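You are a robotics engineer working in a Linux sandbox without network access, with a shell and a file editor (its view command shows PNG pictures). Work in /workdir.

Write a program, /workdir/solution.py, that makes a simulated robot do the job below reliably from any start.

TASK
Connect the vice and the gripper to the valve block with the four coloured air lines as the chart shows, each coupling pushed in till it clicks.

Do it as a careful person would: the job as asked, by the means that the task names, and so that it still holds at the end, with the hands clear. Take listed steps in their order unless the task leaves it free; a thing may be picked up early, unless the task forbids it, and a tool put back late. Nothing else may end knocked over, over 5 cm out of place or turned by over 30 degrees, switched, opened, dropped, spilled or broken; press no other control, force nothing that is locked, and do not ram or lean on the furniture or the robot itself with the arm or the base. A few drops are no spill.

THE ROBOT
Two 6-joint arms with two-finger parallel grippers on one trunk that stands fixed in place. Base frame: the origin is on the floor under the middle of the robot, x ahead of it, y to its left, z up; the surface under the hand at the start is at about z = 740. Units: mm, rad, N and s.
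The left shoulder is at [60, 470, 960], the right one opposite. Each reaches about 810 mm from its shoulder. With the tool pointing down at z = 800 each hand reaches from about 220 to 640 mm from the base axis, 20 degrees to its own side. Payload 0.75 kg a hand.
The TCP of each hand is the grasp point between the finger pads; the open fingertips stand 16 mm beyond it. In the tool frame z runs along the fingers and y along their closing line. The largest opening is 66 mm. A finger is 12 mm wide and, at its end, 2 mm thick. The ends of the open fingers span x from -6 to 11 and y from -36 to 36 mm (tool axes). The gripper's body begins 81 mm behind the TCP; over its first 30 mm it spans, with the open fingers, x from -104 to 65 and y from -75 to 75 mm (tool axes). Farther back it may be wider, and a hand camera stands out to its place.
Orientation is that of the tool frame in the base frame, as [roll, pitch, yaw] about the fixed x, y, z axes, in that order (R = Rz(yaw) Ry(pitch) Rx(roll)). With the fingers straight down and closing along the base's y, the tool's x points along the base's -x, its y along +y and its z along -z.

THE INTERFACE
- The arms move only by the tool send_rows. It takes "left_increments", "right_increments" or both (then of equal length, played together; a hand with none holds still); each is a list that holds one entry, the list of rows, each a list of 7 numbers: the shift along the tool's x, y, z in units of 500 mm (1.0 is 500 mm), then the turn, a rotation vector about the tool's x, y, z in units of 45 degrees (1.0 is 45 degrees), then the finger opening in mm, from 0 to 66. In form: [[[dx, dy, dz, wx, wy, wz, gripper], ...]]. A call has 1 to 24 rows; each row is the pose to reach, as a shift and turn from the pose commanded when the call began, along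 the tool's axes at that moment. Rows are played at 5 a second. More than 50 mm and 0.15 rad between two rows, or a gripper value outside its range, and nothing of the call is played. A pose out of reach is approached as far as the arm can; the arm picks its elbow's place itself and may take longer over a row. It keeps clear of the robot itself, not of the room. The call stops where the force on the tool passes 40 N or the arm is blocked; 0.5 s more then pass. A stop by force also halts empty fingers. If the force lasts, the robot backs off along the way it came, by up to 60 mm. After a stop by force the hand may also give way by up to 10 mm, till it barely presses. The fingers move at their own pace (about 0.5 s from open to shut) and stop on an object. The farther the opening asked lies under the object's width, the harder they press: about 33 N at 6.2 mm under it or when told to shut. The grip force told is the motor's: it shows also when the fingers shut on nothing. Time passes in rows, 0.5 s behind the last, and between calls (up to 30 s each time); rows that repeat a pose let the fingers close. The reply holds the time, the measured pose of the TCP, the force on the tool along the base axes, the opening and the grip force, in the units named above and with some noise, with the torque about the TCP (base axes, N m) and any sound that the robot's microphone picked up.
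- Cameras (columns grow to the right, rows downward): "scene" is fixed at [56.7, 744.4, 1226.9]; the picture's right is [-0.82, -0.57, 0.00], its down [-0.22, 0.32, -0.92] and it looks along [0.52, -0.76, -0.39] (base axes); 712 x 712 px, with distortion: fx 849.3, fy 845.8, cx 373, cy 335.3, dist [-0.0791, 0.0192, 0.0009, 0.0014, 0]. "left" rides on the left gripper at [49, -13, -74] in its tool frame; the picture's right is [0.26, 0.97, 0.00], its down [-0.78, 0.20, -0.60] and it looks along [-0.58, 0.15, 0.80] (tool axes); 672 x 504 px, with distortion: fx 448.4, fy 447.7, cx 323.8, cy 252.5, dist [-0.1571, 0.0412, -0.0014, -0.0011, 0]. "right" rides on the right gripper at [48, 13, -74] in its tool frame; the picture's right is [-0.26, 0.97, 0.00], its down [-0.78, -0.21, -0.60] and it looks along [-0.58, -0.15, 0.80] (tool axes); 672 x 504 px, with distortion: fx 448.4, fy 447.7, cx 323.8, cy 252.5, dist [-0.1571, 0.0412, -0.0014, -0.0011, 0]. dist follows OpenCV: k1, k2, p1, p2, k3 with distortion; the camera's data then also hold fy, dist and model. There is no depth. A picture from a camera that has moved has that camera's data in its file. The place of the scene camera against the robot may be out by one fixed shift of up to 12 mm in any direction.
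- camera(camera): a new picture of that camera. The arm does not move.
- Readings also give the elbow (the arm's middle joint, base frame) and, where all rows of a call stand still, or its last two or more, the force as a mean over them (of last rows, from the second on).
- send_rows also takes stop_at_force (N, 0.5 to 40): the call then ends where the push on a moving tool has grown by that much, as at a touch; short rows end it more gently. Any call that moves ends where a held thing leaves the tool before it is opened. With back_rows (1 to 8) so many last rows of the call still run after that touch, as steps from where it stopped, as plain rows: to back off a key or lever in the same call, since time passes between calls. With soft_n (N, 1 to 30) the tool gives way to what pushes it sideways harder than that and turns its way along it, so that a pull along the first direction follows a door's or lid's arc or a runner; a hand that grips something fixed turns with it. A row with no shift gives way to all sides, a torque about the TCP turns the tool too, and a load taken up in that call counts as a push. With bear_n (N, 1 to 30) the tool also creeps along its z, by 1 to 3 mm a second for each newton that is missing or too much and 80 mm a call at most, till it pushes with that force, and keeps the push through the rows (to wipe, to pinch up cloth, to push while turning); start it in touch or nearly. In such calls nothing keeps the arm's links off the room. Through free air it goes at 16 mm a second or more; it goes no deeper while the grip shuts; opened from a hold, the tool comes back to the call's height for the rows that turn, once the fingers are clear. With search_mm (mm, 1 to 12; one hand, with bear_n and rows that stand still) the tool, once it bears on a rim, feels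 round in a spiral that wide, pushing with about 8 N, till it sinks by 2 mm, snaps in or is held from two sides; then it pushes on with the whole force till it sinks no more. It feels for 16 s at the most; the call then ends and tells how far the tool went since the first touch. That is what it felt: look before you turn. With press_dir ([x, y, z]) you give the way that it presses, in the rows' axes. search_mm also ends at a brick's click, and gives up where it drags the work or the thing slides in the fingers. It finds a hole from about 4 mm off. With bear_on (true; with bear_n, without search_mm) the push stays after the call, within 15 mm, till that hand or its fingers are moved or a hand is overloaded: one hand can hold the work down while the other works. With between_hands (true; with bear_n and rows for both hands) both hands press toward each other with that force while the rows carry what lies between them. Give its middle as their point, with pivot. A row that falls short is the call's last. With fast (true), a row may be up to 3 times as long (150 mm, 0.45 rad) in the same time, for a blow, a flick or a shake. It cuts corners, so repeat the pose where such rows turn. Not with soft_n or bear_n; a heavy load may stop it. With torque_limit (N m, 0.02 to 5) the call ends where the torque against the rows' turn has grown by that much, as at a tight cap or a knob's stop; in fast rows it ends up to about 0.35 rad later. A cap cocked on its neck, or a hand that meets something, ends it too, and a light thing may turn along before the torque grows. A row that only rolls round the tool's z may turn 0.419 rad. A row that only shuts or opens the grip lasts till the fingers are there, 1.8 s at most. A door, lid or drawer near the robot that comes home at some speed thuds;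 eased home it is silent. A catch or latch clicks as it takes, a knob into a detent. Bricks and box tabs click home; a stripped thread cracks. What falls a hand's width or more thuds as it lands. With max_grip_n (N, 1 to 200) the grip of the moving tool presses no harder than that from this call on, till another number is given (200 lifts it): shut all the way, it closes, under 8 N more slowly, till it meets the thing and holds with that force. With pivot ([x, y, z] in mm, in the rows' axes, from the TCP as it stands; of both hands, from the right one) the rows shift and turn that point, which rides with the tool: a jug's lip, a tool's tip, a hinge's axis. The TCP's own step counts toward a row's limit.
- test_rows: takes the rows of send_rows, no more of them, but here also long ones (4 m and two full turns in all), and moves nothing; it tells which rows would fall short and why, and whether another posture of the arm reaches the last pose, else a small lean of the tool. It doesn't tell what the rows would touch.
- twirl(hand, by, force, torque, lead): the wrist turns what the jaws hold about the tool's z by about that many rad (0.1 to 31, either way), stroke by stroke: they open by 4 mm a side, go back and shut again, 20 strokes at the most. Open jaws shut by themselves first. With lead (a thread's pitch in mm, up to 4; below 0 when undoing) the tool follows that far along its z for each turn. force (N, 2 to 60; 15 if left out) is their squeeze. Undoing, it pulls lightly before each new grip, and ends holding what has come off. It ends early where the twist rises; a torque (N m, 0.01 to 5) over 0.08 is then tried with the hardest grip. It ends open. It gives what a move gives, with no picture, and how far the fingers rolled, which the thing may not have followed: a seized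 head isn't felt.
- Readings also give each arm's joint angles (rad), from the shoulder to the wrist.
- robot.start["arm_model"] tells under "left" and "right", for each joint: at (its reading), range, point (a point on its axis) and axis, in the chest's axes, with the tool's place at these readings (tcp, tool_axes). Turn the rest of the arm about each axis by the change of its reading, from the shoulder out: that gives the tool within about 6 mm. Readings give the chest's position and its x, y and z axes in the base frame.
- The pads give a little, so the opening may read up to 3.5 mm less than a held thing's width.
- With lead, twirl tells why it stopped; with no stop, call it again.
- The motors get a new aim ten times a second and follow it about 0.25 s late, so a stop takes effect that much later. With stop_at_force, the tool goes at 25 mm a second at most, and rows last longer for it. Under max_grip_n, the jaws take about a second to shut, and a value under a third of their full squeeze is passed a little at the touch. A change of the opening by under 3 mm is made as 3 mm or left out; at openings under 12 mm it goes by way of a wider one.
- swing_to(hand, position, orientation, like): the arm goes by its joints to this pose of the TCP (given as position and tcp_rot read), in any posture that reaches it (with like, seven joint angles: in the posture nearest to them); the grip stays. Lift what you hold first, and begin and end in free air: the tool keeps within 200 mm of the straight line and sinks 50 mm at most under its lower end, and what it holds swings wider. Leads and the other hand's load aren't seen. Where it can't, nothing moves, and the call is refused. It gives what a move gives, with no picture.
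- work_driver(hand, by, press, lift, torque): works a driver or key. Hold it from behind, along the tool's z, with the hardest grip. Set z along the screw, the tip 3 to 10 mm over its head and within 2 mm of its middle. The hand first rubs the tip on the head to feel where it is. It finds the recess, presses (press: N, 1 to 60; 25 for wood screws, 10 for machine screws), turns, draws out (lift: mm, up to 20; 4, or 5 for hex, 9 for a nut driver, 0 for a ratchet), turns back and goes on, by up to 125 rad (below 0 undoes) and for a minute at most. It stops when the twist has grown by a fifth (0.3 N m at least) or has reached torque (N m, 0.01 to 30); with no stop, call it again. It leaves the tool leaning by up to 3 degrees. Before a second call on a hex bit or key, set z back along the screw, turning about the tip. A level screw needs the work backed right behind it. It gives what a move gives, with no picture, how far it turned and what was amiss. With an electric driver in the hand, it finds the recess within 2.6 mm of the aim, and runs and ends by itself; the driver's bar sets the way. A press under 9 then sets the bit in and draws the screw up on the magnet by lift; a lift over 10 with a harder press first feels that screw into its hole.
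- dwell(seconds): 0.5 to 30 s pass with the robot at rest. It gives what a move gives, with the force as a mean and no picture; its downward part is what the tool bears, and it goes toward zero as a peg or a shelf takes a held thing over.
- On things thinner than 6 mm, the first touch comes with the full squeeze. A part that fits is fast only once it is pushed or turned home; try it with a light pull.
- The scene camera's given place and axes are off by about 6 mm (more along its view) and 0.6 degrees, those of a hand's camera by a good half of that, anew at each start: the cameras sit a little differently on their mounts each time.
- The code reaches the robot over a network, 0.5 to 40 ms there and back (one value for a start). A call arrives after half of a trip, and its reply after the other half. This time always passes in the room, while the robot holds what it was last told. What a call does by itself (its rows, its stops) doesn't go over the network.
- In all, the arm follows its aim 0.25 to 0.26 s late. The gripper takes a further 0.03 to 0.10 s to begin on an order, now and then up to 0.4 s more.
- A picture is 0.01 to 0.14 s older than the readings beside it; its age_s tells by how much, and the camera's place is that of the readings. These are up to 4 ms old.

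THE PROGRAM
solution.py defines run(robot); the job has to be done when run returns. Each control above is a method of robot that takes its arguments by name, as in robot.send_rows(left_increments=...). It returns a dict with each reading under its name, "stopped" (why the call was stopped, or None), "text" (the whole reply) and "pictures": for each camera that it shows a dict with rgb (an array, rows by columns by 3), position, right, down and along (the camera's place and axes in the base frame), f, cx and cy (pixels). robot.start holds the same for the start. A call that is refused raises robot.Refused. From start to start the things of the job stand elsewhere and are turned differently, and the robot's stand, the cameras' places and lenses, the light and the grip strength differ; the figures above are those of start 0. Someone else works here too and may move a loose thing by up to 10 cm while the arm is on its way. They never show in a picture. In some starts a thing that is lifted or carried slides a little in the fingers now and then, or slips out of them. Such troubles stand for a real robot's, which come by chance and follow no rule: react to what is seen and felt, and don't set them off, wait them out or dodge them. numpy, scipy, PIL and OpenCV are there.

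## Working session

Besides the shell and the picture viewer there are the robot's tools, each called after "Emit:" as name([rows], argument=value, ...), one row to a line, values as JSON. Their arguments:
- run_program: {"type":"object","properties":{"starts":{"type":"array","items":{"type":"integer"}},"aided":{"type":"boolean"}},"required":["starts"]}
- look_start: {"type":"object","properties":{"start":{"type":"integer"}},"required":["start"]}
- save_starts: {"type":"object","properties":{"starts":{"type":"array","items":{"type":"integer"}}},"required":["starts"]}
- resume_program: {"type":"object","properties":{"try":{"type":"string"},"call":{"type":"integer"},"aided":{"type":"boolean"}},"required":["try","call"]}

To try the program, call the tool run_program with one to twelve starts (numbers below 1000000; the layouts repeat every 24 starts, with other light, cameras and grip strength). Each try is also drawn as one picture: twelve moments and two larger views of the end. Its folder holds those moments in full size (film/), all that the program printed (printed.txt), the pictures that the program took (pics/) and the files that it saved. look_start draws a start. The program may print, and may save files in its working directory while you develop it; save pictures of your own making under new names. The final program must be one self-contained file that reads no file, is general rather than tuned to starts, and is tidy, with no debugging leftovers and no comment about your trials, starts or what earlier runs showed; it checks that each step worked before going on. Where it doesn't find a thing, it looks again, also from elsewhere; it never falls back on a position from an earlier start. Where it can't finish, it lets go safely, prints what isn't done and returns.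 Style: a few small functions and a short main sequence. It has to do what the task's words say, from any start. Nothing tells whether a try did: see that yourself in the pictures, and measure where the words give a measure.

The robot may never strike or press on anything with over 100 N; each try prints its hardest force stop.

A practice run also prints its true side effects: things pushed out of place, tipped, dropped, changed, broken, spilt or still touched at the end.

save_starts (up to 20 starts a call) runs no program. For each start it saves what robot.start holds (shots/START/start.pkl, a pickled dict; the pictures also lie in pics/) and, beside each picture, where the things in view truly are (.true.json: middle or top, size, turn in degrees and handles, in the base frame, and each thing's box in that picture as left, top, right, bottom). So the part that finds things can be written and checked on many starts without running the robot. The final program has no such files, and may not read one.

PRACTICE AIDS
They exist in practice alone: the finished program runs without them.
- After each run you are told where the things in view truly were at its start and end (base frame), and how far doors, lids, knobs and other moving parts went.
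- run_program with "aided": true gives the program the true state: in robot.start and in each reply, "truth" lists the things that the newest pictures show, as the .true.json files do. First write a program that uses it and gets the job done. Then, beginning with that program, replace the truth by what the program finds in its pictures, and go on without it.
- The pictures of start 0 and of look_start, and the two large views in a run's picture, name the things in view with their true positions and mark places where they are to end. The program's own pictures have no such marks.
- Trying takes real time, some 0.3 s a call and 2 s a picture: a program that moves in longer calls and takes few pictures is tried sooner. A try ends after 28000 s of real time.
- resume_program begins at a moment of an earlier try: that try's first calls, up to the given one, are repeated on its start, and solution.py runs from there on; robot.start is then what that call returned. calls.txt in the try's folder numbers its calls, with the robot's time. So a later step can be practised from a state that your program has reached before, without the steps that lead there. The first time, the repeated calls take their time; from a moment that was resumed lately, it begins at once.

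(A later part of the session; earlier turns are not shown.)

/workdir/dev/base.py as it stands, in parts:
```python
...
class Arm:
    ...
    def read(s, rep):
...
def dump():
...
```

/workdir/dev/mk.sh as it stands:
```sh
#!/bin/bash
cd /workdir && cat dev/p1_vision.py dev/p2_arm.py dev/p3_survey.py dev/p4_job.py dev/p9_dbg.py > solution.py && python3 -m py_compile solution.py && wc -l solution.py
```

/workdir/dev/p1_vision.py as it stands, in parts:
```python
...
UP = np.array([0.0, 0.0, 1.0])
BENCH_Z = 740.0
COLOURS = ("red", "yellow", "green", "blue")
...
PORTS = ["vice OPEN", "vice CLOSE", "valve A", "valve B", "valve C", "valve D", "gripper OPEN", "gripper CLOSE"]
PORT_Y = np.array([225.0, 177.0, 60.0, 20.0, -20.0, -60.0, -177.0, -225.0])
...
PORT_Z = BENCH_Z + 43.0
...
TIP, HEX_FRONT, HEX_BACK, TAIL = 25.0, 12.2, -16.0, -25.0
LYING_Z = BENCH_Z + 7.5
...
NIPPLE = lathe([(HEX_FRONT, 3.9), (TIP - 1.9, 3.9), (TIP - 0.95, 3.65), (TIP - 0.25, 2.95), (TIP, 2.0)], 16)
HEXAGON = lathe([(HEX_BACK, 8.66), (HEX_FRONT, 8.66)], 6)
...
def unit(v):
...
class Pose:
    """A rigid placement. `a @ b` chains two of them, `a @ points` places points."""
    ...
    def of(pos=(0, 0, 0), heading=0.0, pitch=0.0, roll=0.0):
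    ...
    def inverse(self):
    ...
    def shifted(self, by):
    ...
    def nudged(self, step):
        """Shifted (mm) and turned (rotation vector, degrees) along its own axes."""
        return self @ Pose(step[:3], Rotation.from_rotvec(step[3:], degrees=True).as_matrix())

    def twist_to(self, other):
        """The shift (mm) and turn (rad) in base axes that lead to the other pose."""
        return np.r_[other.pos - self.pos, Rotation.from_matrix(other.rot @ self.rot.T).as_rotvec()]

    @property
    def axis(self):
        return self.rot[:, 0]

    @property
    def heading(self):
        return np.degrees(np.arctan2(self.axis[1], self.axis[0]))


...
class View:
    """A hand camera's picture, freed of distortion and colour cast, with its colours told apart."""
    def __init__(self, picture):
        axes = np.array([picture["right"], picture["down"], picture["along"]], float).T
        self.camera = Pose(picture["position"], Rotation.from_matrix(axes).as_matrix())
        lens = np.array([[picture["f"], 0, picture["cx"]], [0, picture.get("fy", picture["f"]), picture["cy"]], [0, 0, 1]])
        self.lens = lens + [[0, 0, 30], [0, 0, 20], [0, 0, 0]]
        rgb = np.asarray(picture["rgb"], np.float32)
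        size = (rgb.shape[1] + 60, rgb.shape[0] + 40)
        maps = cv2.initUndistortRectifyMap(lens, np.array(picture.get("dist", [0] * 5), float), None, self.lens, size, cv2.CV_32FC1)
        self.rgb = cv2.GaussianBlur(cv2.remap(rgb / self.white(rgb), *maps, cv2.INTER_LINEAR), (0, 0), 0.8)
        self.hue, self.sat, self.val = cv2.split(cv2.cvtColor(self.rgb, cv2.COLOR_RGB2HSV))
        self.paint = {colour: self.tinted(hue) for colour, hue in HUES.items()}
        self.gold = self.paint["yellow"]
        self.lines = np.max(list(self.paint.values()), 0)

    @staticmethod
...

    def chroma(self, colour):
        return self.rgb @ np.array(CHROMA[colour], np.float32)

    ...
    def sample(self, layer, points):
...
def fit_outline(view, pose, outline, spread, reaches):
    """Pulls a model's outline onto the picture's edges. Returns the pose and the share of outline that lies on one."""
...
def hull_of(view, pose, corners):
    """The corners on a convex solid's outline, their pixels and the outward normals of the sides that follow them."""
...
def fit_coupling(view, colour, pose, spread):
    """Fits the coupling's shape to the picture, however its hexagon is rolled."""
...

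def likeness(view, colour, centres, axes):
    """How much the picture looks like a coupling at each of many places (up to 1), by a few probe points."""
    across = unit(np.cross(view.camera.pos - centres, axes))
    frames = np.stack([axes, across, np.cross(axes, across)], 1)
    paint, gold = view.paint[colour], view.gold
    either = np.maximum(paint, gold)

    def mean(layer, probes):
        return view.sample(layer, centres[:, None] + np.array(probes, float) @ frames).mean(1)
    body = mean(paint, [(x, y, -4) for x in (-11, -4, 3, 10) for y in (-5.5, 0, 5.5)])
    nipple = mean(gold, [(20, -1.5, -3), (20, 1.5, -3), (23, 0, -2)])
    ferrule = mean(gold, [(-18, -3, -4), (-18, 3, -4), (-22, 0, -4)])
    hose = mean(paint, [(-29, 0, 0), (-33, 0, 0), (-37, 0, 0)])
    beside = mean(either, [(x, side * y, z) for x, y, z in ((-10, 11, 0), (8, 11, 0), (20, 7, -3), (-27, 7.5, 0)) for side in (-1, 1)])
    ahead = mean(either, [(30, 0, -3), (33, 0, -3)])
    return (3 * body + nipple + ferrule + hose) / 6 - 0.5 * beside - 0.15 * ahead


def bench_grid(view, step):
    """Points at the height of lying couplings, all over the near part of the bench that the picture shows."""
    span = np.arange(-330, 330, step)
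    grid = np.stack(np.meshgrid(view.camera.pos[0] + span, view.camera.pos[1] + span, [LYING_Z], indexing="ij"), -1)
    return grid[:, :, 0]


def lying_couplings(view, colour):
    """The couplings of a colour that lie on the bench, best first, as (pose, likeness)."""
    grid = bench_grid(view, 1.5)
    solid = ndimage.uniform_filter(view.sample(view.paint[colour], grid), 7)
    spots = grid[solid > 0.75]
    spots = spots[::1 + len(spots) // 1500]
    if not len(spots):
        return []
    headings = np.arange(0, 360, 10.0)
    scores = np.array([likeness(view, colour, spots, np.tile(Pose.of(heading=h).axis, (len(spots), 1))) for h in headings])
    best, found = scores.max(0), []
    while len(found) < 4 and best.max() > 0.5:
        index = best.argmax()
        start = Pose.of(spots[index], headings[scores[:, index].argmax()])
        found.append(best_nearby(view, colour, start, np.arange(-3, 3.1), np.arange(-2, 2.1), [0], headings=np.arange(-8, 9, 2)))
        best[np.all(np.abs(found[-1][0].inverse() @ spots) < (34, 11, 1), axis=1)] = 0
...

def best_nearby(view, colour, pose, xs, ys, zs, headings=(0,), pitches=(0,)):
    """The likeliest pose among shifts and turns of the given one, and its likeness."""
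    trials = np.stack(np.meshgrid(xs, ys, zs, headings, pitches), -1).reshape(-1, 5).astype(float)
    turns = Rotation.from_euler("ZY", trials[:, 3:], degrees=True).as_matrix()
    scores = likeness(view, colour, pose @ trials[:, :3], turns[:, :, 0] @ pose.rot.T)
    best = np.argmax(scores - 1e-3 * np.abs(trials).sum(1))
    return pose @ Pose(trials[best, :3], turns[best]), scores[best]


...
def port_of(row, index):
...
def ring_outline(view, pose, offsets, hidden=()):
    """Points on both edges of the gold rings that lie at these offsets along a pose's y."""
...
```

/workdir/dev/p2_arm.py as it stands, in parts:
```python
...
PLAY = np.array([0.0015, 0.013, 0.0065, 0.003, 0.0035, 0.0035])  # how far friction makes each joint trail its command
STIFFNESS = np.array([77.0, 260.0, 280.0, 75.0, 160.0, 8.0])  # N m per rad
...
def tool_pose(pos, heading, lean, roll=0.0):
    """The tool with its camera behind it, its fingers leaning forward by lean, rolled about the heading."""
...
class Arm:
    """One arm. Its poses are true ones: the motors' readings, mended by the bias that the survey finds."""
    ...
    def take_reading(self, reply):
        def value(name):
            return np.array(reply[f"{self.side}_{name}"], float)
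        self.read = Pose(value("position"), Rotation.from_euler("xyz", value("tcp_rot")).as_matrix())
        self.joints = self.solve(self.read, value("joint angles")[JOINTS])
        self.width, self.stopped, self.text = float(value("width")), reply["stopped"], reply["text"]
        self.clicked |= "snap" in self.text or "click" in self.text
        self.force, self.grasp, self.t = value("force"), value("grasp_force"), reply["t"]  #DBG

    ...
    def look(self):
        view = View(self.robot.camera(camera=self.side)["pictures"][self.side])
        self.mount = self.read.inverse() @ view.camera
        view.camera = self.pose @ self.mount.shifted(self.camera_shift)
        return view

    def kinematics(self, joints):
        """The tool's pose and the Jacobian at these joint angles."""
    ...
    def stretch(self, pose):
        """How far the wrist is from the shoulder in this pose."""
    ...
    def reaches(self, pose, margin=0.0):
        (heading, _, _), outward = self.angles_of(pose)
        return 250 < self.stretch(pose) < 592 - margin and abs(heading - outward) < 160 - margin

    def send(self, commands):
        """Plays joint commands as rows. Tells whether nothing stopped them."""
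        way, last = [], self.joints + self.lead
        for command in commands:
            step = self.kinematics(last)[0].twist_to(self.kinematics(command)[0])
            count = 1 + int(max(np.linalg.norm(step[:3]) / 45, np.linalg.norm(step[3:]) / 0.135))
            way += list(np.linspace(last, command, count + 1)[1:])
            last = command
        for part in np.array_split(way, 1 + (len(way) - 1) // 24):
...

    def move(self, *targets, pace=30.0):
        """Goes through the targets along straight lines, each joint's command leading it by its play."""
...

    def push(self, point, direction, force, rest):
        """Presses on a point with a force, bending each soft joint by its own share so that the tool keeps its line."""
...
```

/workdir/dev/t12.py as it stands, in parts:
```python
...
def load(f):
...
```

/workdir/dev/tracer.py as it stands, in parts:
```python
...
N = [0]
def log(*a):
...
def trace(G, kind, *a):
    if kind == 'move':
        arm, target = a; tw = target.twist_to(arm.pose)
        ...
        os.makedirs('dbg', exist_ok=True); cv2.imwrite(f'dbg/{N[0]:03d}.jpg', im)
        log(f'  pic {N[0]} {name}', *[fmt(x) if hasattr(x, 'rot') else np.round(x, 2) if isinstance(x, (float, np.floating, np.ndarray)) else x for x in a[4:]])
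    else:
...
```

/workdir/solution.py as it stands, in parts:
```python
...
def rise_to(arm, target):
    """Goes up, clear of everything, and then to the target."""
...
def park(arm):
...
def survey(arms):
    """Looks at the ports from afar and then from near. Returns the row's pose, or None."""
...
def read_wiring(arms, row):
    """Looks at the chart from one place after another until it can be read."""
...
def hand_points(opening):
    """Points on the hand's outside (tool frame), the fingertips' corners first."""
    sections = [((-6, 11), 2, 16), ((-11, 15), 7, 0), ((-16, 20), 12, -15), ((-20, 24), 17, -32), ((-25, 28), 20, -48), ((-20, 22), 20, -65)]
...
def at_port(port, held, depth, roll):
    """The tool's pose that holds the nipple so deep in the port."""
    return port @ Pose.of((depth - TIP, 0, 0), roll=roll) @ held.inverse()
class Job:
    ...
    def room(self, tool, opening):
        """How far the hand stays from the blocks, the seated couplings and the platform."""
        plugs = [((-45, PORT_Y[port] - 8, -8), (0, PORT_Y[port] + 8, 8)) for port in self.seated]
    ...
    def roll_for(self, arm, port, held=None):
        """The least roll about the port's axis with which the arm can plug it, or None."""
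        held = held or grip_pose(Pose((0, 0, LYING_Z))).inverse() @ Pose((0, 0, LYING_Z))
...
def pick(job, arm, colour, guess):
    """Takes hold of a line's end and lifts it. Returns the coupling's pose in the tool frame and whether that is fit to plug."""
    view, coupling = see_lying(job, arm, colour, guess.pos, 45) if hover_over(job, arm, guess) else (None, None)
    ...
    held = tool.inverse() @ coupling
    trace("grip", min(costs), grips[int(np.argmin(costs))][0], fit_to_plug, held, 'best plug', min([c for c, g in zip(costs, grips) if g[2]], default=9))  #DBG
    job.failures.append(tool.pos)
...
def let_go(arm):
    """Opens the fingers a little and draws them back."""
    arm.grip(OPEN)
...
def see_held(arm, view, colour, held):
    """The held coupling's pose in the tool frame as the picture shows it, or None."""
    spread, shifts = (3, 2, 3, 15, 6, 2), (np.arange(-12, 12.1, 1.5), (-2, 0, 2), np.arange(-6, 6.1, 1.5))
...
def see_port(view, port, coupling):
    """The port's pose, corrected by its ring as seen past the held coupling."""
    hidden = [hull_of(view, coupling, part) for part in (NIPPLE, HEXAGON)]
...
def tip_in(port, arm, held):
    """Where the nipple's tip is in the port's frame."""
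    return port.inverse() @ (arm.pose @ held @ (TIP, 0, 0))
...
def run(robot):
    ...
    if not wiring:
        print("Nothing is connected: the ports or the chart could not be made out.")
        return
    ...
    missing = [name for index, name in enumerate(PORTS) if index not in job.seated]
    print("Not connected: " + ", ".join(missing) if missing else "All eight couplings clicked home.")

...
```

View /workdir/v/a.png

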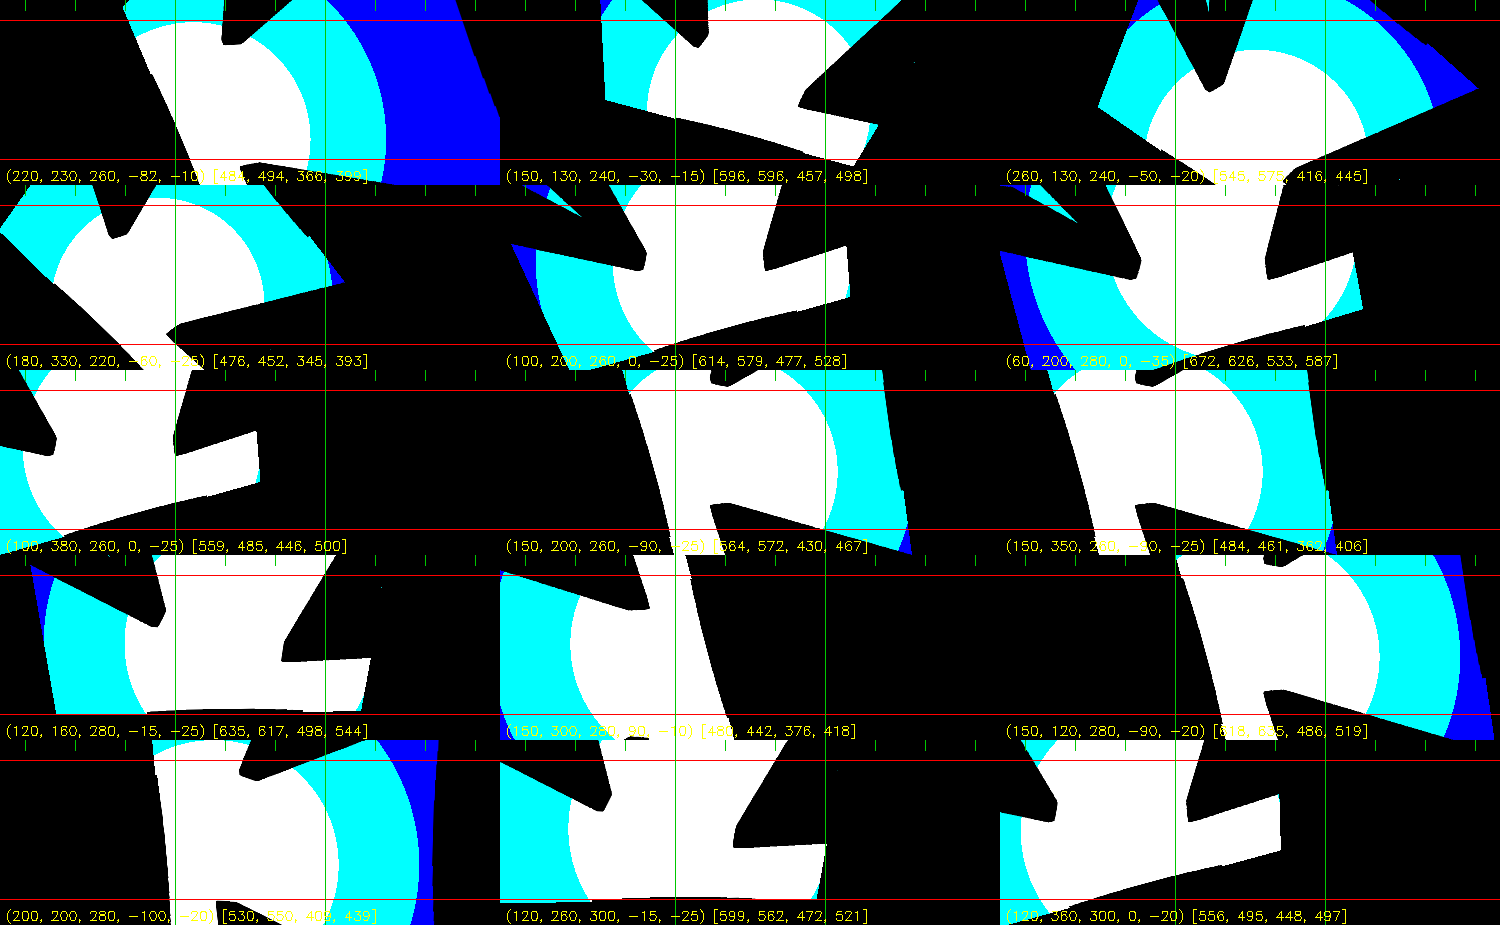

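```bash
cd /workdir/dev; cp p4_job.py old_p4_job_v1.py; python3 - <<'E'
import re
p=open('p1_vision.py').read()
old=p[p.index('def likeness('):p.index('def best_nearby(')]
new='''def likeness(view, colour, centres, axes):
    """How much the picture looks like a coupling at each of many places (up to 1), by a few probe points."""
    across = unit(np.cross(view.camera.pos - centres, axes))
    frames = np.stack([axes, across, np.cross(axes, across)], 1)
    paint, gold = view.paint[colour], view.gold
    either = np.maximum(paint, gold)
    cover = 0.55 * view.painted([other for other in COLOURS if other not in (colour, "yellow")])

    def mean(layer, probes):
        return view.sample(layer, centres[:, None] + np.array(probes, float) @ frames).mean(1)
    body = mean(np.maximum(paint, cover), [(x, y, -4) for x in (-11, -4, 3, 10) for y in (-5.5, 0, 5.5)])
    nipple = mean(np.maximum(gold, cover), [(20, -1.5, -3), (20, 1.5, -3), (23, 0, -2)])
    ferrule = mean(np.maximum(gold, cover), [(-18, -3, -4), (-18, 3, -4), (-22, 0, -4)])
    hose = mean(np.maximum(paint, cover), [(-29, 0, 0), (-33, 0, 0), (-37, 0, 0)])
    beside = mean(either, [(x, side * y, z) for x, y, z in ((-10, 11, 0), (8, 11, 0), (20, 7, -3), (-27, 7.5, 0)) for side in (-1, 1)])
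    ahead = mean(either, [(30, 0, -3), (33, 0, -3)])
    return (3 * body + nipple + ferrule + hose) / 6 - 0.5 * beside - 0.15 * ahead


def level_couplings(view, colour, middle, radius):
    """The couplings of a colour that the picture shows around a point and at its height, as (pose, likeness)."""
    span = np.arange(-radius, radius, 1.5)
    grid = middle + np.stack(np.meshgrid(span, span, [0], indexing="ij"), -1)[:, :, 0]
    spots = grid[ndimage.uniform_filter(view.sample(view.paint[colour], grid), 7) > 0.72]
    spots = spots[::1 + len(spots) // 300]
    if not len(spots):
        return []
    headings = np.arange(0, 360, 10.0)
    axes = np.array([Pose.of(heading=heading).axis for heading in headings])
    scores = likeness(view, colour, np.tile(spots, (len(axes), 1)), np.repeat(axes, len(spots), 0)).reshape(len(axes), -1)
    best, found = scores.max(0), []
    while len(found) < 4 and best.max() > 0.4:
        index = best.argmax()
        start = Pose.of(spots[index], headings[scores[:, index].argmax()])
        found.append(best_nearby(view, colour, start, np.arange(-7.5, 8, 1.5), np.arange(-2, 2.1), [0], headings=np.arange(-8, 9, 2)))
        best[np.all(np.abs(found[-1][0].inverse() @ spots) < (34, 11, 1), axis=1)] = 0
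    return found


def crowding(views, points, colours=COLOURS):
    """For each point, how surely a line is there: one picture shows its paint, and none shows bare bench around it."""
    painted = np.max([view.sample(view.painted(colours), points) for view, _ in views], 0)
    bare = np.max([view.sample(layer, points) for view, layer in views], 0)
    return painted * (1 - bare)


def with_bare(view, margin):
    """The view and where it shows neither a line nor a finger within so many pixels."""
    bare = (view.painted(COLOURS) < 0.3) & (view.val > 0.45)
    return view, ndimage.minimum_filter(bare.astype(np.float32), 2 * margin + 1)


'''
p=p.replace(old,new)
p=p.replace('''        self.gold = self.paint["yellow"]
        self.lines = np.max(list(self.paint.values()), 0)
''','''        self.gold, self.mixes = self.paint["yellow"], {}
''')
p=p.replace('''    def chroma(self, colour):''','''    def painted(self, colours):
        """Where the picture shows any of these colours."""
        key = tuple(colours)
        if key not in self.mixes:
            self.mixes[key] = np.max([self.paint[colour] for colour in colours], 0)
        return self.mixes[key]

    def chroma(self, colour):''')
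open('p1_vision.py','w').write(p)

p=open('p2_arm.py').read()
old=p[p.index('    def send(self'):p.index('    def move(self')]
new='''    def send(self, commands, fast=False):
        """Plays joint commands as rows. Tells whether nothing stopped them."""
        way, last = [], self.joints + self.lead
        for command in commands:
            step = self.kinematics(last)[0].twist_to(self.kinematics(command)[0])
            count = 1 + int(max(np.linalg.norm(step[:3]) / 45, np.linalg.norm(step[3:]) / 0.135) / (3 if fast else 1))
            way += list(np.linspace(last, command, count + 1)[1:])
            last = command
        for part in np.array_split(way, 1 + (len(way) - 1) // 24):
            origin = self.kinematics(self.joints + self.lead)[0].inverse()
            steps = [origin @ self.kinematics(command)[0] for command in part]
            rows = [[*step.pos / 500, *Rotation.from_matrix(step.rot).as_rotvec() / (np.pi / 4), self.opening] for step in steps]
            self.take_reading(self.robot.send_rows(**{f"{self.side}_increments": [np.array(rows).tolist()]}, fast=fast))
            trace("call")  #DBG
            self.lead = np.zeros(6) if "now the measured one" in self.text else part[-1] - self.joints
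            if self.stopped:
                return False
        return True

'''
p=p.replace(old,new)
old=p[p.index('    def push(self'):]
new='''    def pressing(self, point, direction, force):
        """The command that presses on a point with a force: each soft joint is bent by its own share, so the tool keeps its line."""
        tool, jacobian = self.kinematics(self.joints + self.bias)
        wrench = force * np.r_[direction, np.cross(point - tool.pos, direction)] / 1000
        way = np.linalg.lstsq(jacobian, np.r_[direction, 0, 0, 0], rcond=1e-6)[0]
        return self.joints + PLAY * np.clip(way / 3e-4, -1, 1) * (force > 0) + jacobian.T @ wrench / STIFFNESS

    def press(self, point, direction, force):
        command = self.pressing(point, direction, force)
        self.send([*np.linspace(self.joints + self.lead, command, 3)[1:], command])
        trace("move", self, self.pose)  #DBG

    def shove(self, point, direction, force):
        """A short, firm push. It is over before the arm takes the joints' wide lag for a blockage."""
        firm, light = (self.pressing(point, direction, level) for level in (force, 10))
        self.send([firm, firm, light], fast=True)
        trace("move", self, self.pose)  #DBG
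'''
p=p.replace(old,new)
p=p.replace('''        view = View(self.robot.camera(camera=self.side)["pictures"][self.side])
''','''        reply = self.robot.camera(camera=self.side)
        trace("call")  #DBG
        self.listen(reply)
        view = View(reply["pictures"][self.side])
''')
p=p.replace('''        self.clicked |= "snap" in self.text or "click" in self.text
''','''        self.listen(reply)
''')
p=p.replace('''    @property
    def pose(self):''','''    def listen(self, reply):
        self.clicked |= "snap" in reply["text"] or "click" in reply["text"]

    @property
    def pose(self):''')
p=p.replace("return 250 < self.stretch(pose)","return 225 < self.stretch(pose)")
open('p2_arm.py','w').write(p)
E
cat > p4_job.py <<'E'


# ---------------------------------------------------------------- room for the hand

# Boxes as (low corner, high corner): the blocks with what stands on them (row frame), the robot's own platform (base frame).
BLOCKS = [((0, 150, -43), (120, 252, 32)), ((10, 155, 32), (110, 247, 57)), ((0, -81, -43), (60, 81, 27)),
          ((12, -62, 27), (70, 62, 57)), ((0, -245, -43), (60, -157, 27)), ((12, -235, 27), (45, -167, 87))]
PLATFORM = [((-300, -600, 770), (160, 600, 833))]
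BENCH_DEPTH = 275.0  # from the ports to the bench's near edge
OPEN, WIDE, SHUT_ON_HEXAGON = 28.0, 66.0, 15.0
PAD = np.array([2.5, 0.0, 8.0])  # the place between the pads that takes a coupling's axis (tool frame)
LEAN, GRIP_AT = 18.0, -6.0
SEATED_DEPTH, DETENT_DEPTH = TIP - HEX_FRONT, 8.0

# Where an end may be gripped: place along it, turn of the hand, cost. A cost under 1 means that it can be plugged so.
END_GRIPS = [(GRIP_AT + shift, 0, abs(shift) / 40) for shift in (0, -3, 6)] + [(-3, 180, 1.0)]
END_GRIPS += [(along, turn, 1.0 + abs(along) / 200) for along in (19, -27, -40, -52) for turn in (0, 180)]
HOSE_GRIPS = [(0, 0, 0.0), (0, 180, 0.0)]
FINGER_PATH = np.array([(x, side * y, z) for x in (-6, -2, 3, 7, 11) for y in (13.5, 16.5) for z in (13, 8, 0, -12, -24) for side in (-1, 1)])


def hand_points(opening):
    """Points on the hand's outside (tool frame), the fingertips' corners first."""
    sections = [((-6, 11), 2, 16), ((-11, 15), 7, 0), ((-16, 20), 12, -15), ((-20, 24), 17, -32), ((-25, 28), 20, -48), ((-20, 22), 20, -65)]
    fingers = [(x, side * (opening / 2 + thick), z) for xs, thick, z in sections for x in xs for side in (-1, 1)]
    rail = [(x, y, -78) for x in (-20, 20) for y in (-75, -55, 55, 75)]
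    cameras = [(x, y, z) for x, z in ((45, -80), (64, -74), (-70, -110), (-108, -100)) for y in (-24, 24)]
    return np.array(fingers + rail + cameras, float)


FINGERTIPS = hand_points(SHUT_ON_HEXAGON)[:4]


def gap_to(boxes, points):
    low, high = np.array(boxes, float).transpose(1, 0, 2)
    return np.maximum(low - points[:, None], points[:, None] - high).max(2).min()


def grip_pose(coupling, along=GRIP_AT, turn=0, lean=LEAN, roll=0):
    """The tool around a lying coupling or hose, with the fingertips no lower than the bench."""
    tool = coupling @ tool_pose((along, 0, 0), turn, lean, roll) @ Pose(-PAD)
    floor = min(coupling.pos[2] - LYING_Z, 1.5) + BENCH_Z
    too_low = floor - (tool @ FINGERTIPS)[:, 2].min()
    return tool.shifted(tool.rot[:, 2] * max(too_low, 0) / tool.rot[2, 2])


def backed_off(tool, by):
    return tool @ Pose((0, 0, -by))


def at_port(port, held, depth, roll):
    """The tool's pose that holds the nipple so deep in the port."""
    return port @ Pose.of((depth - TIP, 0, 0), roll=roll) @ held.inverse()


def distance(a, b):
    return np.linalg.norm(a.pos - b.pos)


class Job:
    """What is known of the work: where the ports are, which line goes where, what is done and what was last seen."""

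    def __init__(self, arms, row, wiring):
        self.arms, self.row, self.wiring = arms, row, wiring
        self.seated, self.tried, self.views, self.last_arm = set(), [], [], arms[0]

    def port(self, index):
        return port_of(self.row, index)

    def free_ports(self, colour):
        return [index for index in self.wiring[colour] if index not in self.seated]

    def plugged(self, colour):
        """The poses of the line's ends that sit in their ports."""
        return [self.port(index) @ Pose((-HEX_FRONT, 0, 0)) for index in self.wiring[colour] if index in self.seated]

    def tries_near(self, pose, within):
        return sum(distance(pose, other) < within for other in self.tried)

    def use(self, arm):
        """Gets the other arm out of the way."""
        self.last_arm = arm
        park(next(other for other in self.arms if other is not arm))

    def room(self, tool, opening=OPEN):
        """How far the hand stays from the blocks, the seated couplings and the platform."""
        plugs = [((-45, PORT_Y[index] - 8, -8), (0, PORT_Y[index] + 8, 8)) for index in self.seated]
        points = tool @ hand_points(opening)
        return min(gap_to(BLOCKS + plugs, self.row.inverse() @ points), gap_to(PLATFORM, points) - 8)

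    def roll_for(self, arm, index, held=None):
        """The least roll about the port's axis with which the arm can plug it, or None."""
        lying = Pose((0, 0, LYING_Z))
        margin = 8 if held else 14
        for roll in -arm.sign * np.arange(0, 43 if held else 37, 6):
            tool = at_port(self.port(index), held or grip_pose(lying).inverse() @ lying, 7, roll)
            if arm.reaches(tool, margin) and self.room(tool) > 2:
                return roll
        return None

    def grips(self, arm, thing, places=END_GRIPS):
        """The arm's ways to take a lying thing, as (cost, tool pose, whether it can be plugged so)."""
        found = []
        for (along, turn, cost), lean, roll in product(places, (LEAN, 10, 25), (0, -12, 12, -24, 24)):
            tool = grip_pose(thing, along, turn, lean, roll)
            if arm.reaches(tool, 4) and arm.reaches(tool.shifted(UP * 100)) and self.room(tool) > 6:
                extra = abs(lean - LEAN) / 50 + abs(roll) / 100 + 0.4 * self.tries_near(tool, 7)
                found.append((cost + extra, tool, cost < 1))
        return found


# ---------------------------------------------------------------- looking over the bench

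# Places from which a hand looks down on the bench: back, aside, up, heading, lean (row frame, left arm's signs).
OVERVIEWS = [(185, 250, 280, -88, -24), (185, 420, 280, -88, -24), (240, 150, 230, -50, -20), (130, 320, 260, -15, -20)]
MAP_STEP = 2.5


def overviews(job):
    """Takes one overview after another, with the last used arm first, and yields each."""
    job.views = []
    for back, aside, up, heading, lean in OVERVIEWS:
        for arm in sorted(job.arms, key=lambda arm: arm is not job.last_arm):
            poses = [tool_pose(job.row @ (-back, (aside + more) * arm.sign, up), job.row.heading + heading * arm.sign, lean) for more in (0, 40, 80)]
            for pose in [pose for pose in poses if arm.reaches(pose)][:1]:
                job.use(arm)
                arm.opening = WIDE
                rise_to(arm, pose)
                job.views.append(with_bare(arm.look(), 6))
                yield job.views[-1][0]


def look_all_over(job):
    for view, _ in zip(overviews(job), range(3)):
        trace("pic", "map", view, [], [])  #DBG
    trace("pic", "map", view, [], [])  #DBG


def line_map(job, colour):
    """Where the overviews show a line on the bench: all its points, and poses along its bare hose."""
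    xs, ys = np.arange(-BENCH_DEPTH - 20, -8, MAP_STEP), np.arange(-640, 640, MAP_STEP)
    grid = job.row @ np.stack(np.meshgrid(xs, ys, [LYING_Z - 3 - PORT_Z], indexing="ij"), -1)[:, :, 0]
    steepness = np.array([unit(view.camera.pos - grid)[..., 2] * (view.sample(view.val, grid) > 0.3) for view, _ in job.views])
    paints = np.array([view.sample(view.paint[colour], grid) for view, _ in job.views])
    mask = (np.take_along_axis(paints, steepness.argmax(0)[None], 0)[0] > 0.5) & (steepness.max(0) > 0.6)
    labels, _ = ndimage.label(ndimage.binary_dilation(mask, iterations=3))
    mask &= np.bincount(labels[mask], minlength=labels.max() + 1)[labels] > 60
    points, hose = grid[mask], []
    for point in points[::6]:
        around = points[np.linalg.norm(points - point, axis=1) < 17]
        spreads, axes = np.linalg.eigh(np.cov(around[:, :2].T)) if len(around) > 14 else (None, None)
        if axes is not None and spreads[0] < 9 and spreads[1] > 55:
            hose.append(Pose.of((*around.mean(0)[:2], LYING_Z), np.degrees(np.arctan2(axes[1, 1], axes[0, 1]))))
    return points, hose


def loose_couplings(job, view, colour, middle, radius):
    """The couplings around a point that are neither plugged nor part of the blocks or the chart, as (pose, likeness)."""
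    def is_loose(pose):
        x, y, _ = job.row.inverse() @ pose.pos
        ray = unit(pose.pos - view.camera.pos)
        on_plug = any(np.linalg.norm(np.cross(end.pos - view.camera.pos, ray)) < 16 for end in job.plugged(colour))
        return x < (-8 if abs(y) < 260 else 90) and ray[2] < -0.5 and not on_plug
    return [(pose, score) for pose, score in level_couplings(view, colour, middle, radius) if score > 0.6 and is_loose(pose)]


def find_ends(job, colour):
    """The line's loose ends. Looks from more places until it is sure of them all."""
    wanted, seen, ends = len(job.free_ports(colour)), [], []
    for view in overviews(job):
        found = loose_couplings(job, view, colour, np.r_[view.camera.pos[:2], LYING_Z], 330)
        trace("pic", "over", view, [f[0] for f in found], [], [(p.pos.round().tolist(), round(p.heading), round(float(s), 2)) for p, s in found])  #DBG
        seen += [(score - 0.08 * job.tries_near(pose, 20), pose) for pose, score in found]
        ends = []
        for score, pose in sorted(seen, key=lambda item: -item[0]):
            if len(ends) < wanted and all(np.any(np.abs(other.inverse() @ pose.pos) > (36, 14, 50)) for _, other in ends):
                ends.append((score, pose))
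        if len(ends) == wanted and ends[-1][0] > 0.84 - 0.03 * len(job.views):
            break
    return [pose for score, pose in ends if score > 0.5]


# ---------------------------------------------------------------- taking and laying down

def see_lying(view, colour, guesses):
    """The exact pose of a lying or propped coupling, from the guess that fits the picture best, or None."""
    fits = []
    for guess in guesses:
        pose, _ = best_nearby(view, colour, guess, np.arange(-6, 7, 2), np.arange(-4.5, 5, 1.5), (-4, 0, 4), (-6, 0, 6), (-14, 0, 14))
        fits.append(fit_coupling(view, colour, pose, (3, 3, 4, 10, 6, 4)))
    trace("pic", "lying", view, [f[0] for f in fits], [], *[x for f in fits for x in f])  #DBG
    pose, share = max(fits, key=lambda fit: fit[1], default=(None, 0))
    if share < 0.55:
        return None
    pitch = -np.degrees(np.arcsin(pose.axis[2]))
    return Pose.of(pose.pos, pose.heading, pitch if abs(pitch) > 5 else 0)


def inspect(job, arm, colour, guess):
    """Brings the hand's camera close over a coupling. Returns the picture and the coupling's exact pose, or None."""
    heading = min(job.grips(arm, guess), key=lambda grip: grip[0])[1].heading + 180
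    tools = [tool_pose(Pose.of(guess.pos, heading) @ (-back, 0, up), heading, lean, roll)
             for up, roll, (back, lean) in product((95, 120, 150), (0, -15, 15), ((45, 8), (20, -5), (0, -15), (60, 20)))]
    tool = next((tool for tool in tools if arm.reaches(tool) and job.room(tool, WIDE) > 10), None)
    if not tool or not arm.move(tool.shifted(UP * 30), tool):
        return None, None
    view = arm.look()
    found = [seen for lift in (0, 15, 30) for seen in loose_couplings(job, view, colour, guess.pos + UP * lift, 60)]
    found.sort(key=lambda seen: np.linalg.norm((seen[0].pos - guess.pos)[:2]) / 150 - seen[1])
    return view, see_lying(view, colour, [pose for pose, _ in found[:2]])


def close_on(arm, tool):
    """Goes down the last stretch to a grip and shuts the fingers. Tells whether they hold something of a line's size."""
    if not (arm.move(backed_off(tool, 9), pace=8) and arm.move(backed_off(tool, 1), pace=5)):
        return False
    arm.grip(0)
    trace("gripped", arm.width, arm.grasp)  #DBG
    return 2 < arm.width < 19


def pick(job, arm, colour, guess):
    """Takes hold of a line's end and lifts it. Returns the coupling's pose in the tool frame and whether that is fit to plug."""
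    view, coupling = inspect(job, arm, colour, guess)
    grips = job.grips(arm, coupling) if coupling else []
    job.tried.append(guess)
    if not grips:
        return None, False
    views = job.views + [with_bare(view, 1)]
    costs = [cost + 8 * crowding(views, tool @ FINGER_PATH).mean() for cost, tool, _ in grips]
    _, tool, fit_to_plug = grips[int(np.argmin(costs))]
    held = tool.inverse() @ coupling
    trace("grip", min(costs), grips[int(np.argmin(costs))][0], fit_to_plug, held, 'best plug', min([c for c, g in zip(costs, grips) if g[2]], default=9))  #DBG
    job.tried[-1] = tool
    arm.opening = OPEN
    arm.move(backed_off(tool, 45).shifted(UP * 40), backed_off(tool, 45), backed_off(tool, 22), pace=15)
    if fit_to_plug:
        coupling = see_lying(arm.look(), colour, [coupling])
        if not coupling:
            return None, False
        tool = grip_like(tool, coupling, held)
    if not close_on(arm, tool):
        return None, False
    held = arm.pose.inverse() @ coupling
    fit_to_plug &= 12 < arm.width < 17
    arm.move(backed_off(arm.pose, 25), backed_off(arm.pose, 25).shifted(UP * 65), pace=15)
    return (held, fit_to_plug) if arm.width > 2 else (None, False)


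def grip_like(tool, coupling, held):
    """The planned grip, carried over to where the coupling has now been seen."""
    moved = coupling @ held.inverse()
    lowest = min(coupling.pos[2] - LYING_Z, 1.5) + BENCH_Z - (moved @ FINGERTIPS)[:, 2].min()
    return moved.shifted(UP * max(lowest, 0))


def let_go(arm):
    """Opens the fingers a little and draws them back."""
    arm.grip(OPEN)
    arm.move(backed_off(arm.pose, 45), pace=15)


def lay_down(arm, tool):
    """Lowers what the hand holds at the tool's place until the fingertips are at the bench, and lets go."""
    tool = tool.shifted(UP * (BENCH_Z + 2 - (tool @ FINGERTIPS)[:, 2].min()))
    if arm.move(tool.shifted(UP * 70), pace=20):
        arm.move(tool.shifted(UP * 15), tool, pace=12)
    let_go(arm)


def put_down(job, arm, colour, index, held):
    """Lays the held end on a bare spot from where an arm can take it to its port."""
    here, others = arm.pose @ held, [other for other in COLOURS if other != colour]
    takers = [taker for taker in job.arms if job.roll_for(taker, index) is not None]
    lanes = [PORT_Y[port] for port in job.wiring[colour] if port != index]
    patch = np.array(list(product(range(-60, 41, 8), range(-28, 29, 7), (-4, 10, 24))), float)
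    options = []
    for back, y, heading in product(range(70, 191, 20), range(-360, 361, 20), (0, -20, 20, -40, 40, -65, 65, -90, 90, -135, 135)):
        spot = job.row @ Pose.of((-back, y, LYING_Z + 1 - PORT_Z), heading)
        cost = abs(heading) / 150 + distance(spot, here) / 600 + abs(y - PORT_Y[index]) / 600 + abs(back - 110) / 300
        cost += 2 * any(distance(spot, end) > 380 for end in job.plugged(colour)) + sum(max(0, 1 - abs(y - lane) / 70) for lane in lanes)
        options.append((cost, spot))
    best = (np.inf, arm.pose)
    for cost, spot in sorted(options, key=lambda option: option[0]):
        if cost >= best[0]:
            break
        for tool in (spot @ Pose.of(roll=roll) @ held.inverse() for roll in (0, -20 * arm.sign)):
            if arm.reaches(tool.shifted(UP * 60), 5) and job.room(tool) > 8:
                spare = max((585 - taker.stretch(grip_pose(spot, roll=12 * -taker.sign)) for taker in takers if taker.reaches(grip_pose(spot), -30)), default=-90)
                total = cost + max(0, 50 - spare) / 50 + 10 * crowding(job.views, spot @ patch, others).mean() + 0.5 * job.tries_near(spot, 40)
                best = min(best, (total, tool), key=lambda option: option[0])
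                break
    trace("put", best[0], best[1] @ held)  #DBG
    lay_down(arm, best[1])


def haul(job, hose, cost_of, goal_of, lift):
    """Takes a hose at the cheapest clear spot and pulls it over the bench to a goal. Tells whether it got hold of it."""
    best = (np.inf, None, None, None)
    for spot in sorted(hose, key=cost_of)[:60]:
        if cost_of(spot) >= best[0]:
            break
        on_bench = (job.row.inverse() @ spot.pos)[0] > 12 - BENCH_DEPTH
        for arm in job.arms if on_bench else []:
            for cost, tool, _ in sorted(job.grips(arm, spot, HOSE_GRIPS), key=lambda grip: grip[0])[:4]:
                goal = goal_of(spot) @ spot.inverse() @ tool
                cost += cost_of(spot) + 8 * crowding(job.views, tool @ FINGER_PATH).mean() + 0.5 * job.tries_near(tool, 25)
                if cost < best[0] and arm.reaches(goal) and arm.reaches(goal.shifted(UP * max(lift, 70))) and job.room(goal) > 6:
                    best = (cost, arm, tool, goal)
    _, arm, tool, goal = best
    trace("HAUL", best[0], arm and arm.side, tool, goal)  #DBG
    if not arm:
        return False
    job.use(arm)
    job.tried.append(tool)
    arm.opening = OPEN
    rise_to(arm, backed_off(tool, 45).shifted(UP * 70))
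    held = arm.move(backed_off(tool, 45), backed_off(tool, 22), pace=15) and close_on(arm, tool)
    if held and arm.move(tool.shifted(UP * lift), goal.shifted(UP * lift), pace=15):
        arm.move(goal.shifted(UP * 3), pace=15)
    let_go(arm)
    return held


# ---------------------------------------------------------------- making room

CLEAR_OF_PORTS = 265.0  # lines that wait for their turn lie farther aside than this (row frame)
LANES = (65.0, 170.0)  # and so far from the ports


def pull_aside(job, colour, side, lane):
    """Pulls a line by its bend until it lies clear of the stretch in front of the ports. Tells whether it had to."""
    points, hose = line_map(job, colour)
    asides = side * (job.row.inverse() @ points)[:, 1]
    if not hose or asides.min() > CLEAR_OF_PORTS - 25:
        return False
    ends = points[asides < asides.min() + 50].mean(0)
    length = max(np.linalg.norm(spot.pos - ends) for spot in hose)

    def goal_of(spot):
        trailing = np.degrees(np.arctan2(*(spot.pos - ends)[1::-1]))
        aside = CLEAR_OF_PORTS + 25 + np.linalg.norm(spot.pos - ends)
        return Pose.of(job.row @ (-lane, side * aside, LYING_Z - PORT_Z), spot.heading + 90 * side - trailing)
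    return haul(job, hose, lambda spot: (length - np.linalg.norm(spot.pos - ends)) / 40, goal_of, 25)


def make_room(job):
    """Pulls all lines but the first aside, so that each can later be laid over the finished ones. Returns the lines' order."""
    look_all_over(job)
    middles = {colour: job.row.inverse() @ line_map(job, colour)[0] for colour in COLOURS}
    middles = {colour: points.mean(0) if len(points) else np.array([-BENCH_DEPTH, 1, 0]) for colour, points in middles.items()}
    sides = {colour: np.sign(middle[1]) for colour, middle in middles.items()}
    order = sorted(COLOURS, key=lambda colour: min(sides[colour] * job.port(index).pos[1] for index in job.wiring[colour]))
    trace("ORDER", order, middles)  #DBG
    for _ in range(3):
        moved = False
        for colour in sorted(order[1:], key=lambda colour: -middles[colour][0]):
            nearer = any(sides[other] == sides[colour] and middles[other][0] > middles[colour][0] for other in COLOURS)
            if pull_aside(job, colour, sides[colour], LANES[nearer]):
                moved = True
                look_all_over(job)
        if not moved:
            break
    return [(colour, sides[colour]) for colour in order]


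def bring_out(job, colour, side):
    """Lifts a line by its hose and lays it elsewhere, to bring out an end that is covered or hangs over the edge."""
    points, hose = line_map(job, colour)
    anchor = next(iter(job.plugged(colour)), job.row @ Pose((0, 0, 0)))

    def goal_of(spot):
        length = max(distance(spot, anchor), 150)
        turn = side if job.tries_near(spot, 1000) % 6 < 4 else -side
        pos = anchor.pos * (1, 1, 0) + (-80, turn * np.sqrt(length ** 2 - 80 ** 2), LYING_Z)
        before, after = (np.degrees(np.arctan2(*(p - anchor.pos)[1::-1])) for p in (spot.pos, pos))
        return Pose.of(pos, spot.heading + after - before)
    return haul(job, hose, lambda spot: abs(distance(spot, anchor) - 330) / 80, goal_of, 130)


# ---------------------------------------------------------------- plugging

def see_held(arm, view, colour, held):
    """The held coupling's pose in the tool frame as the picture shows it, or None."""
    spread, shifts = (3, 2, 3, 15, 6, 2), (np.arange(-12, 12.1, 1.5), (-2, 0, 2), np.arange(-6, 6.1, 1.5))
    pose, share = fit_coupling(view, colour, arm.pose @ held, spread)
    if share < 0.85:
        guess, _ = best_nearby(view, colour, arm.pose @ held, *shifts, pitches=range(-24, 25, 6))
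        pose, share = max((pose, share), fit_coupling(view, colour, guess, spread), key=lambda fit: fit[1])
    seen = arm.pose.inverse() @ pose
    trace("pic", "held", view, [pose], [], seen, share)  #DBG
    across = unit(np.cross(np.cross(seen.axis, (0, 1, 0)), seen.axis))
    return Pose(seen.pos, np.c_[seen.axis, across, np.cross(seen.axis, across)]) if share > 0.55 else None


def see_port(view, port, coupling):
    """The port's pose, corrected by its ring as seen past the held coupling."""
    hidden = [hull_of(view, coupling, part) for part in (NIPPLE, HEXAGON)]
    seen, share = fit_outline(view, port, lambda trial: ring_outline(view, trial, [0], hidden), (3, 3, 3, 0.1, 0.1, 0.1), (12, 6, 3, 2))
    trace("pic", "ring", view, [coupling], [seen], seen.pos - port.pos, share)  #DBG
    return seen if share > 0.45 else port


def tip_in(port, arm, held):
    """Where the nipple's tip is in the port's frame."""
    return port.inverse() @ (arm.pose @ held @ (TIP, 0, 0))


def feel_in(arm, port, held):
    """Presses lightly along the port's axis. Tells whether the nipple went into the hole."""
    for force in (5, 10, 14, 16):
        arm.press(arm.pose @ held.pos, port.axis, force)
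        depth = tip_in(port, arm, held)[0]
        trace("tip", force, tip_in(port, arm, held))  #DBG
        if arm.clicked or (force > 12 and depth > 5):
            return True
        if force > 8 and depth < 2.5:
            break
    arm.press(arm.pose @ held.pos, port.axis, 0)
    return False


def push_home(arm, port, held, forces):
    """Pushes firmly, harder each time, until it clicks or slides in the fingers. Then eases off."""
    for force in forces:
        if arm.clicked or arm.width < 3 or tip_in(port, arm, held)[0] > SEATED_DEPTH + 1:
            break
        if not arm.lead.any():
            arm.press(arm.pose @ held.pos, port.axis, 12)
        arm.shove(arm.pose @ held.pos, port.axis, force)
        trace("tip", 'shove', force, tip_in(port, arm, held))  #DBG
    arm.press(arm.pose @ held.pos, port.axis, 0)


def insert(job, arm, colour, index, held):
    """Steers the held coupling into a port. Returns the port's and the coupling's poses as seen, and whether it went in."""
    port = job.port(index)
    for attempt in range(4):
        roll = job.roll_for(arm, index, held)
        if roll is None:
            break
        start = at_port(port, held, -45, roll)
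        arm.move(*[start.shifted(UP * 60)] * (attempt == 0), start, at_port(port, held, -32, roll), pace=20)
        view = arm.look()
        seen = see_held(arm, view, colour, held) if arm.width > 10 else None
        held = seen or held
        roll = job.roll_for(arm, index, held)
        if not seen or roll is None:
            break
        port = see_port(view, port, arm.pose @ held)
        for depth in (-20, -11, -5, 0, 3):
            aside = port.rot @ (tip_in(port, arm, held) * (0, 0.3, 0.3)) * (depth > -10)
            arm.move(at_port(port, held, depth, roll).shifted(aside), pace=5)
            trace("tip", tip_in(port, arm, held))  #DBG
            if depth == -11:
                port = see_port(arm.look(), port, arm.pose @ held)
        if arm.width > 10 and feel_in(arm, port, held):
            return port, held, True
        arm.move(arm.pose.shifted(-12 * port.axis), pace=5)
    return port, held, False


def take_ferrule(arm, port):
    """Shifts the grip on a half-inserted coupling to behind its hexagon, past which the fingers cannot slide."""
    coupling = port @ Pose((DETENT_DEPTH - TIP, 0, 0))
    tool = Pose(coupling @ (-28, 0, 0), arm.pose.rot) @ Pose(-PAD)
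    arm.grip(OPEN - 4)
    arm.move(tool.shifted(-6 * port.axis), pace=6)
    arm.move(tool, pace=3)
    arm.grip(0)
    trace("regrip", arm.width)  #DBG
    return arm.pose.inverse() @ coupling


def plug(job, arm, colour, index, held):
    """Takes the held coupling to its port and pushes it in until it clicks; failing that, lays it down again."""
    arm.clicked = False
    port, held, entered = insert(job, arm, colour, index, held)
    if entered:
        push_home(arm, port, held, (27, 32))
        for forces in ((28, 33, 37), (33, 37, 41)):
            if not arm.clicked and arm.width > 3:
                held = take_ferrule(arm, port)
                push_home(arm, port, held, forces)
    trace("PLUG", colour, PORTS[index], arm.clicked)  #DBG
    if arm.clicked:
        job.seated.add(index)
        job.tried = []
    if arm.clicked or arm.width < 2:
        let_go(arm)
    else:
        arm.move(arm.pose.shifted(-30 * port.axis), arm.pose.shifted(UP * 60 - 30 * port.axis), pace=10)
        put_down(job, arm, colour, index, held)


# ---------------------------------------------------------------- the job

def pairings(job, colour, ends):
    """Which end should go to which port, as (cost, end, port), so that the hose keeps its bend and drags the other end least."""
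    ports = job.free_ports(colour)
    if len(ports) == 2 and len(ends) == 2 and distance(*ends) > 120:
        ends = sorted(ends, key=lambda end: -end.pos[1])
        return [(distance(job.port(port), other) / 300, end, port) for end, other, port in zip(ends, ends[::-1], ports)]
    found = []
    for end, other in zip(ends, ends[::-1]):
        far = max(ports, key=lambda port: abs(job.port(port).pos[1] - end.pos[1]))
        on_its_side = ((other.inverse() @ end.pos)[1] > 0) == (far == ports[0])
        found.append((0.0 if on_its_side else 0.8, end, far))
    return found


def next_move(job, colour):
    """The (arm, end, port) to work on next, or None if no end can be found and reached."""
    options = []
    for (cost, end, index), arm in product(pairings(job, colour, find_ends(job, colour)), job.arms):
        grip = min((cost for cost, _, _ in job.grips(arm, end)), default=None)
        if grip is not None and job.tries_near(end, 25) < 3:
            handing_on = 0.9 * (job.roll_for(arm, index) is None)
            options.append((cost + grip + handing_on + 0.4 * job.tries_near(end, 25) + arm.stretch(grip_pose(end)) / 1000, (arm, end, index)))
    return min(options, key=lambda option: option[0], default=(0, None))[1]


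def connect_line(job, colour, side):
    job.last_arm, job.tried = job.arms[int(side < 0)], []
    for _ in range(12):
        if not job.free_ports(colour):
            return
        trace("state", job, colour, side)  #DBG
        move = next_move(job, colour)
        if not move:
            bring_out(job, colour, side)
            continue
        arm, end, index = move
        trace("WORK", arm.side, colour, end, PORTS[index], job.roll_for(arm, index))  #DBG
        job.use(arm)
        held, fit_to_plug = pick(job, arm, colour, end)
        if fit_to_plug and job.roll_for(arm, index, held) is not None:
            plug(job, arm, colour, index, held)
        elif held:
            put_down(job, arm, colour, index, held)
        else:
            let_go(arm)


def run(robot):
    arms = [Arm(robot, "left"), Arm(robot, "right")]
    row = survey(arms)
    wiring = row and read_wiring(arms, row)
    if not wiring:
        print("Nothing is connected: the ports or the chart could not be made out.")
        return
    job = Job(arms, row, wiring)
    trace("state", job, None, None)  #DBG
    order = make_room(job)
    trace("order", order)  #DBG
    for colour, side in order * 2:
        connect_line(job, colour, side)
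    for arm in arms:
        park(arm)
    missing = [name for index, name in enumerate(PORTS) if index not in job.seated]
    print("Not connected: " + ", ".join(missing) if missing else "All eight couplings clicked home.")
E
python3 - <<'E'
p=open('p4_job.py').read()
p=p.replace('''    for view, _ in zip(overviews(job), range(3)):
        trace("pic", "map", view, [], [])  #DBG
    trace("pic", "map", view, [], [])  #DBG
''','''    for _, view in zip(range(4), overviews(job)):
        trace("pic", "map", view, [], [])  #DBG
''')
open('p4_job.py','w').write(p)
p=open('tracer.py').read()
p=p.replace('''    if kind == 'move':''','''    if kind == 'call':
        CALLS[0] += 1
    elif kind == 'order':
        ORDER[:] = a[0]
    elif kind == 'state':
        job, colour, side = a
        st = dict(call=CALLS[0], row=(job.row.pos, job.row.rot), wiring=job.wiring, seated=set(job.seated), tried=[(p.pos, p.rot) for p in job.tried],
                  last=job.arms.index(job.last_arm), order=list(ORDER), colour=colour,
                  arms=[dict(bias=x.bias, camera_shift=x.camera_shift, lead=x.lead, opening=x.opening) for x in job.arms])
        os.makedirs('state', exist_ok=True); pickle.dump(st, open(f'state/{CALLS[0]}.pkl', 'wb'))
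        log('state', CALLS[0], colour)
    elif kind == 'move':''')
p=p.replace("N = [0]","N = [0]; CALLS = [0]; ORDER = []")
p=p.replace('''        log(f'  pic {N[0]} {name}',''','''        pickle.dump(dict(call=CALLS[0], cam=(view.camera.pos, view.camera.rot), name=name, couplings=[(p.pos, p.rot) for p in couplings]), open(f'dbg/{N[0]:03d}.pkl', 'wb'))
        log(f'  pic {N[0]} {name}',''')
open('tracer.py','w').write(p)
E
cat > resume.py <<'E'


def run(robot):
    import pickle, sys
    sys.path.insert(0, '/workdir/dev')
    import tracer
    st = pickle.load(open(open('/workdir/dev/resume.txt').read().strip(), 'rb'))
    tracer.CALLS[0] = st['call']; tracer.ORDER[:] = st['order']
    arms = [Arm(robot, "left"), Arm(robot, "right")]
    for arm, d in zip(arms, st['arms']): arm.__dict__.update(d)
    job = Job(arms, Pose(*st['row']), st['wiring'])
    job.seated, job.last_arm = st['seated'], arms[st['last']]
    order = st['order'] or make_room(job)
    trace("order", order)
    for colour, side in order * 2:
        connect_line(job, colour, side)
    for arm in arms:
        park(arm)
    print('missing', [name for index, name in enumerate(PORTS) if index not in job.seated])
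E
cd ..; dev/mk.sh; python3 -m pyflakes solution.py 2>&1 | head
```

```text
1186 solution.py
python3.13: No module named pyflakes
```

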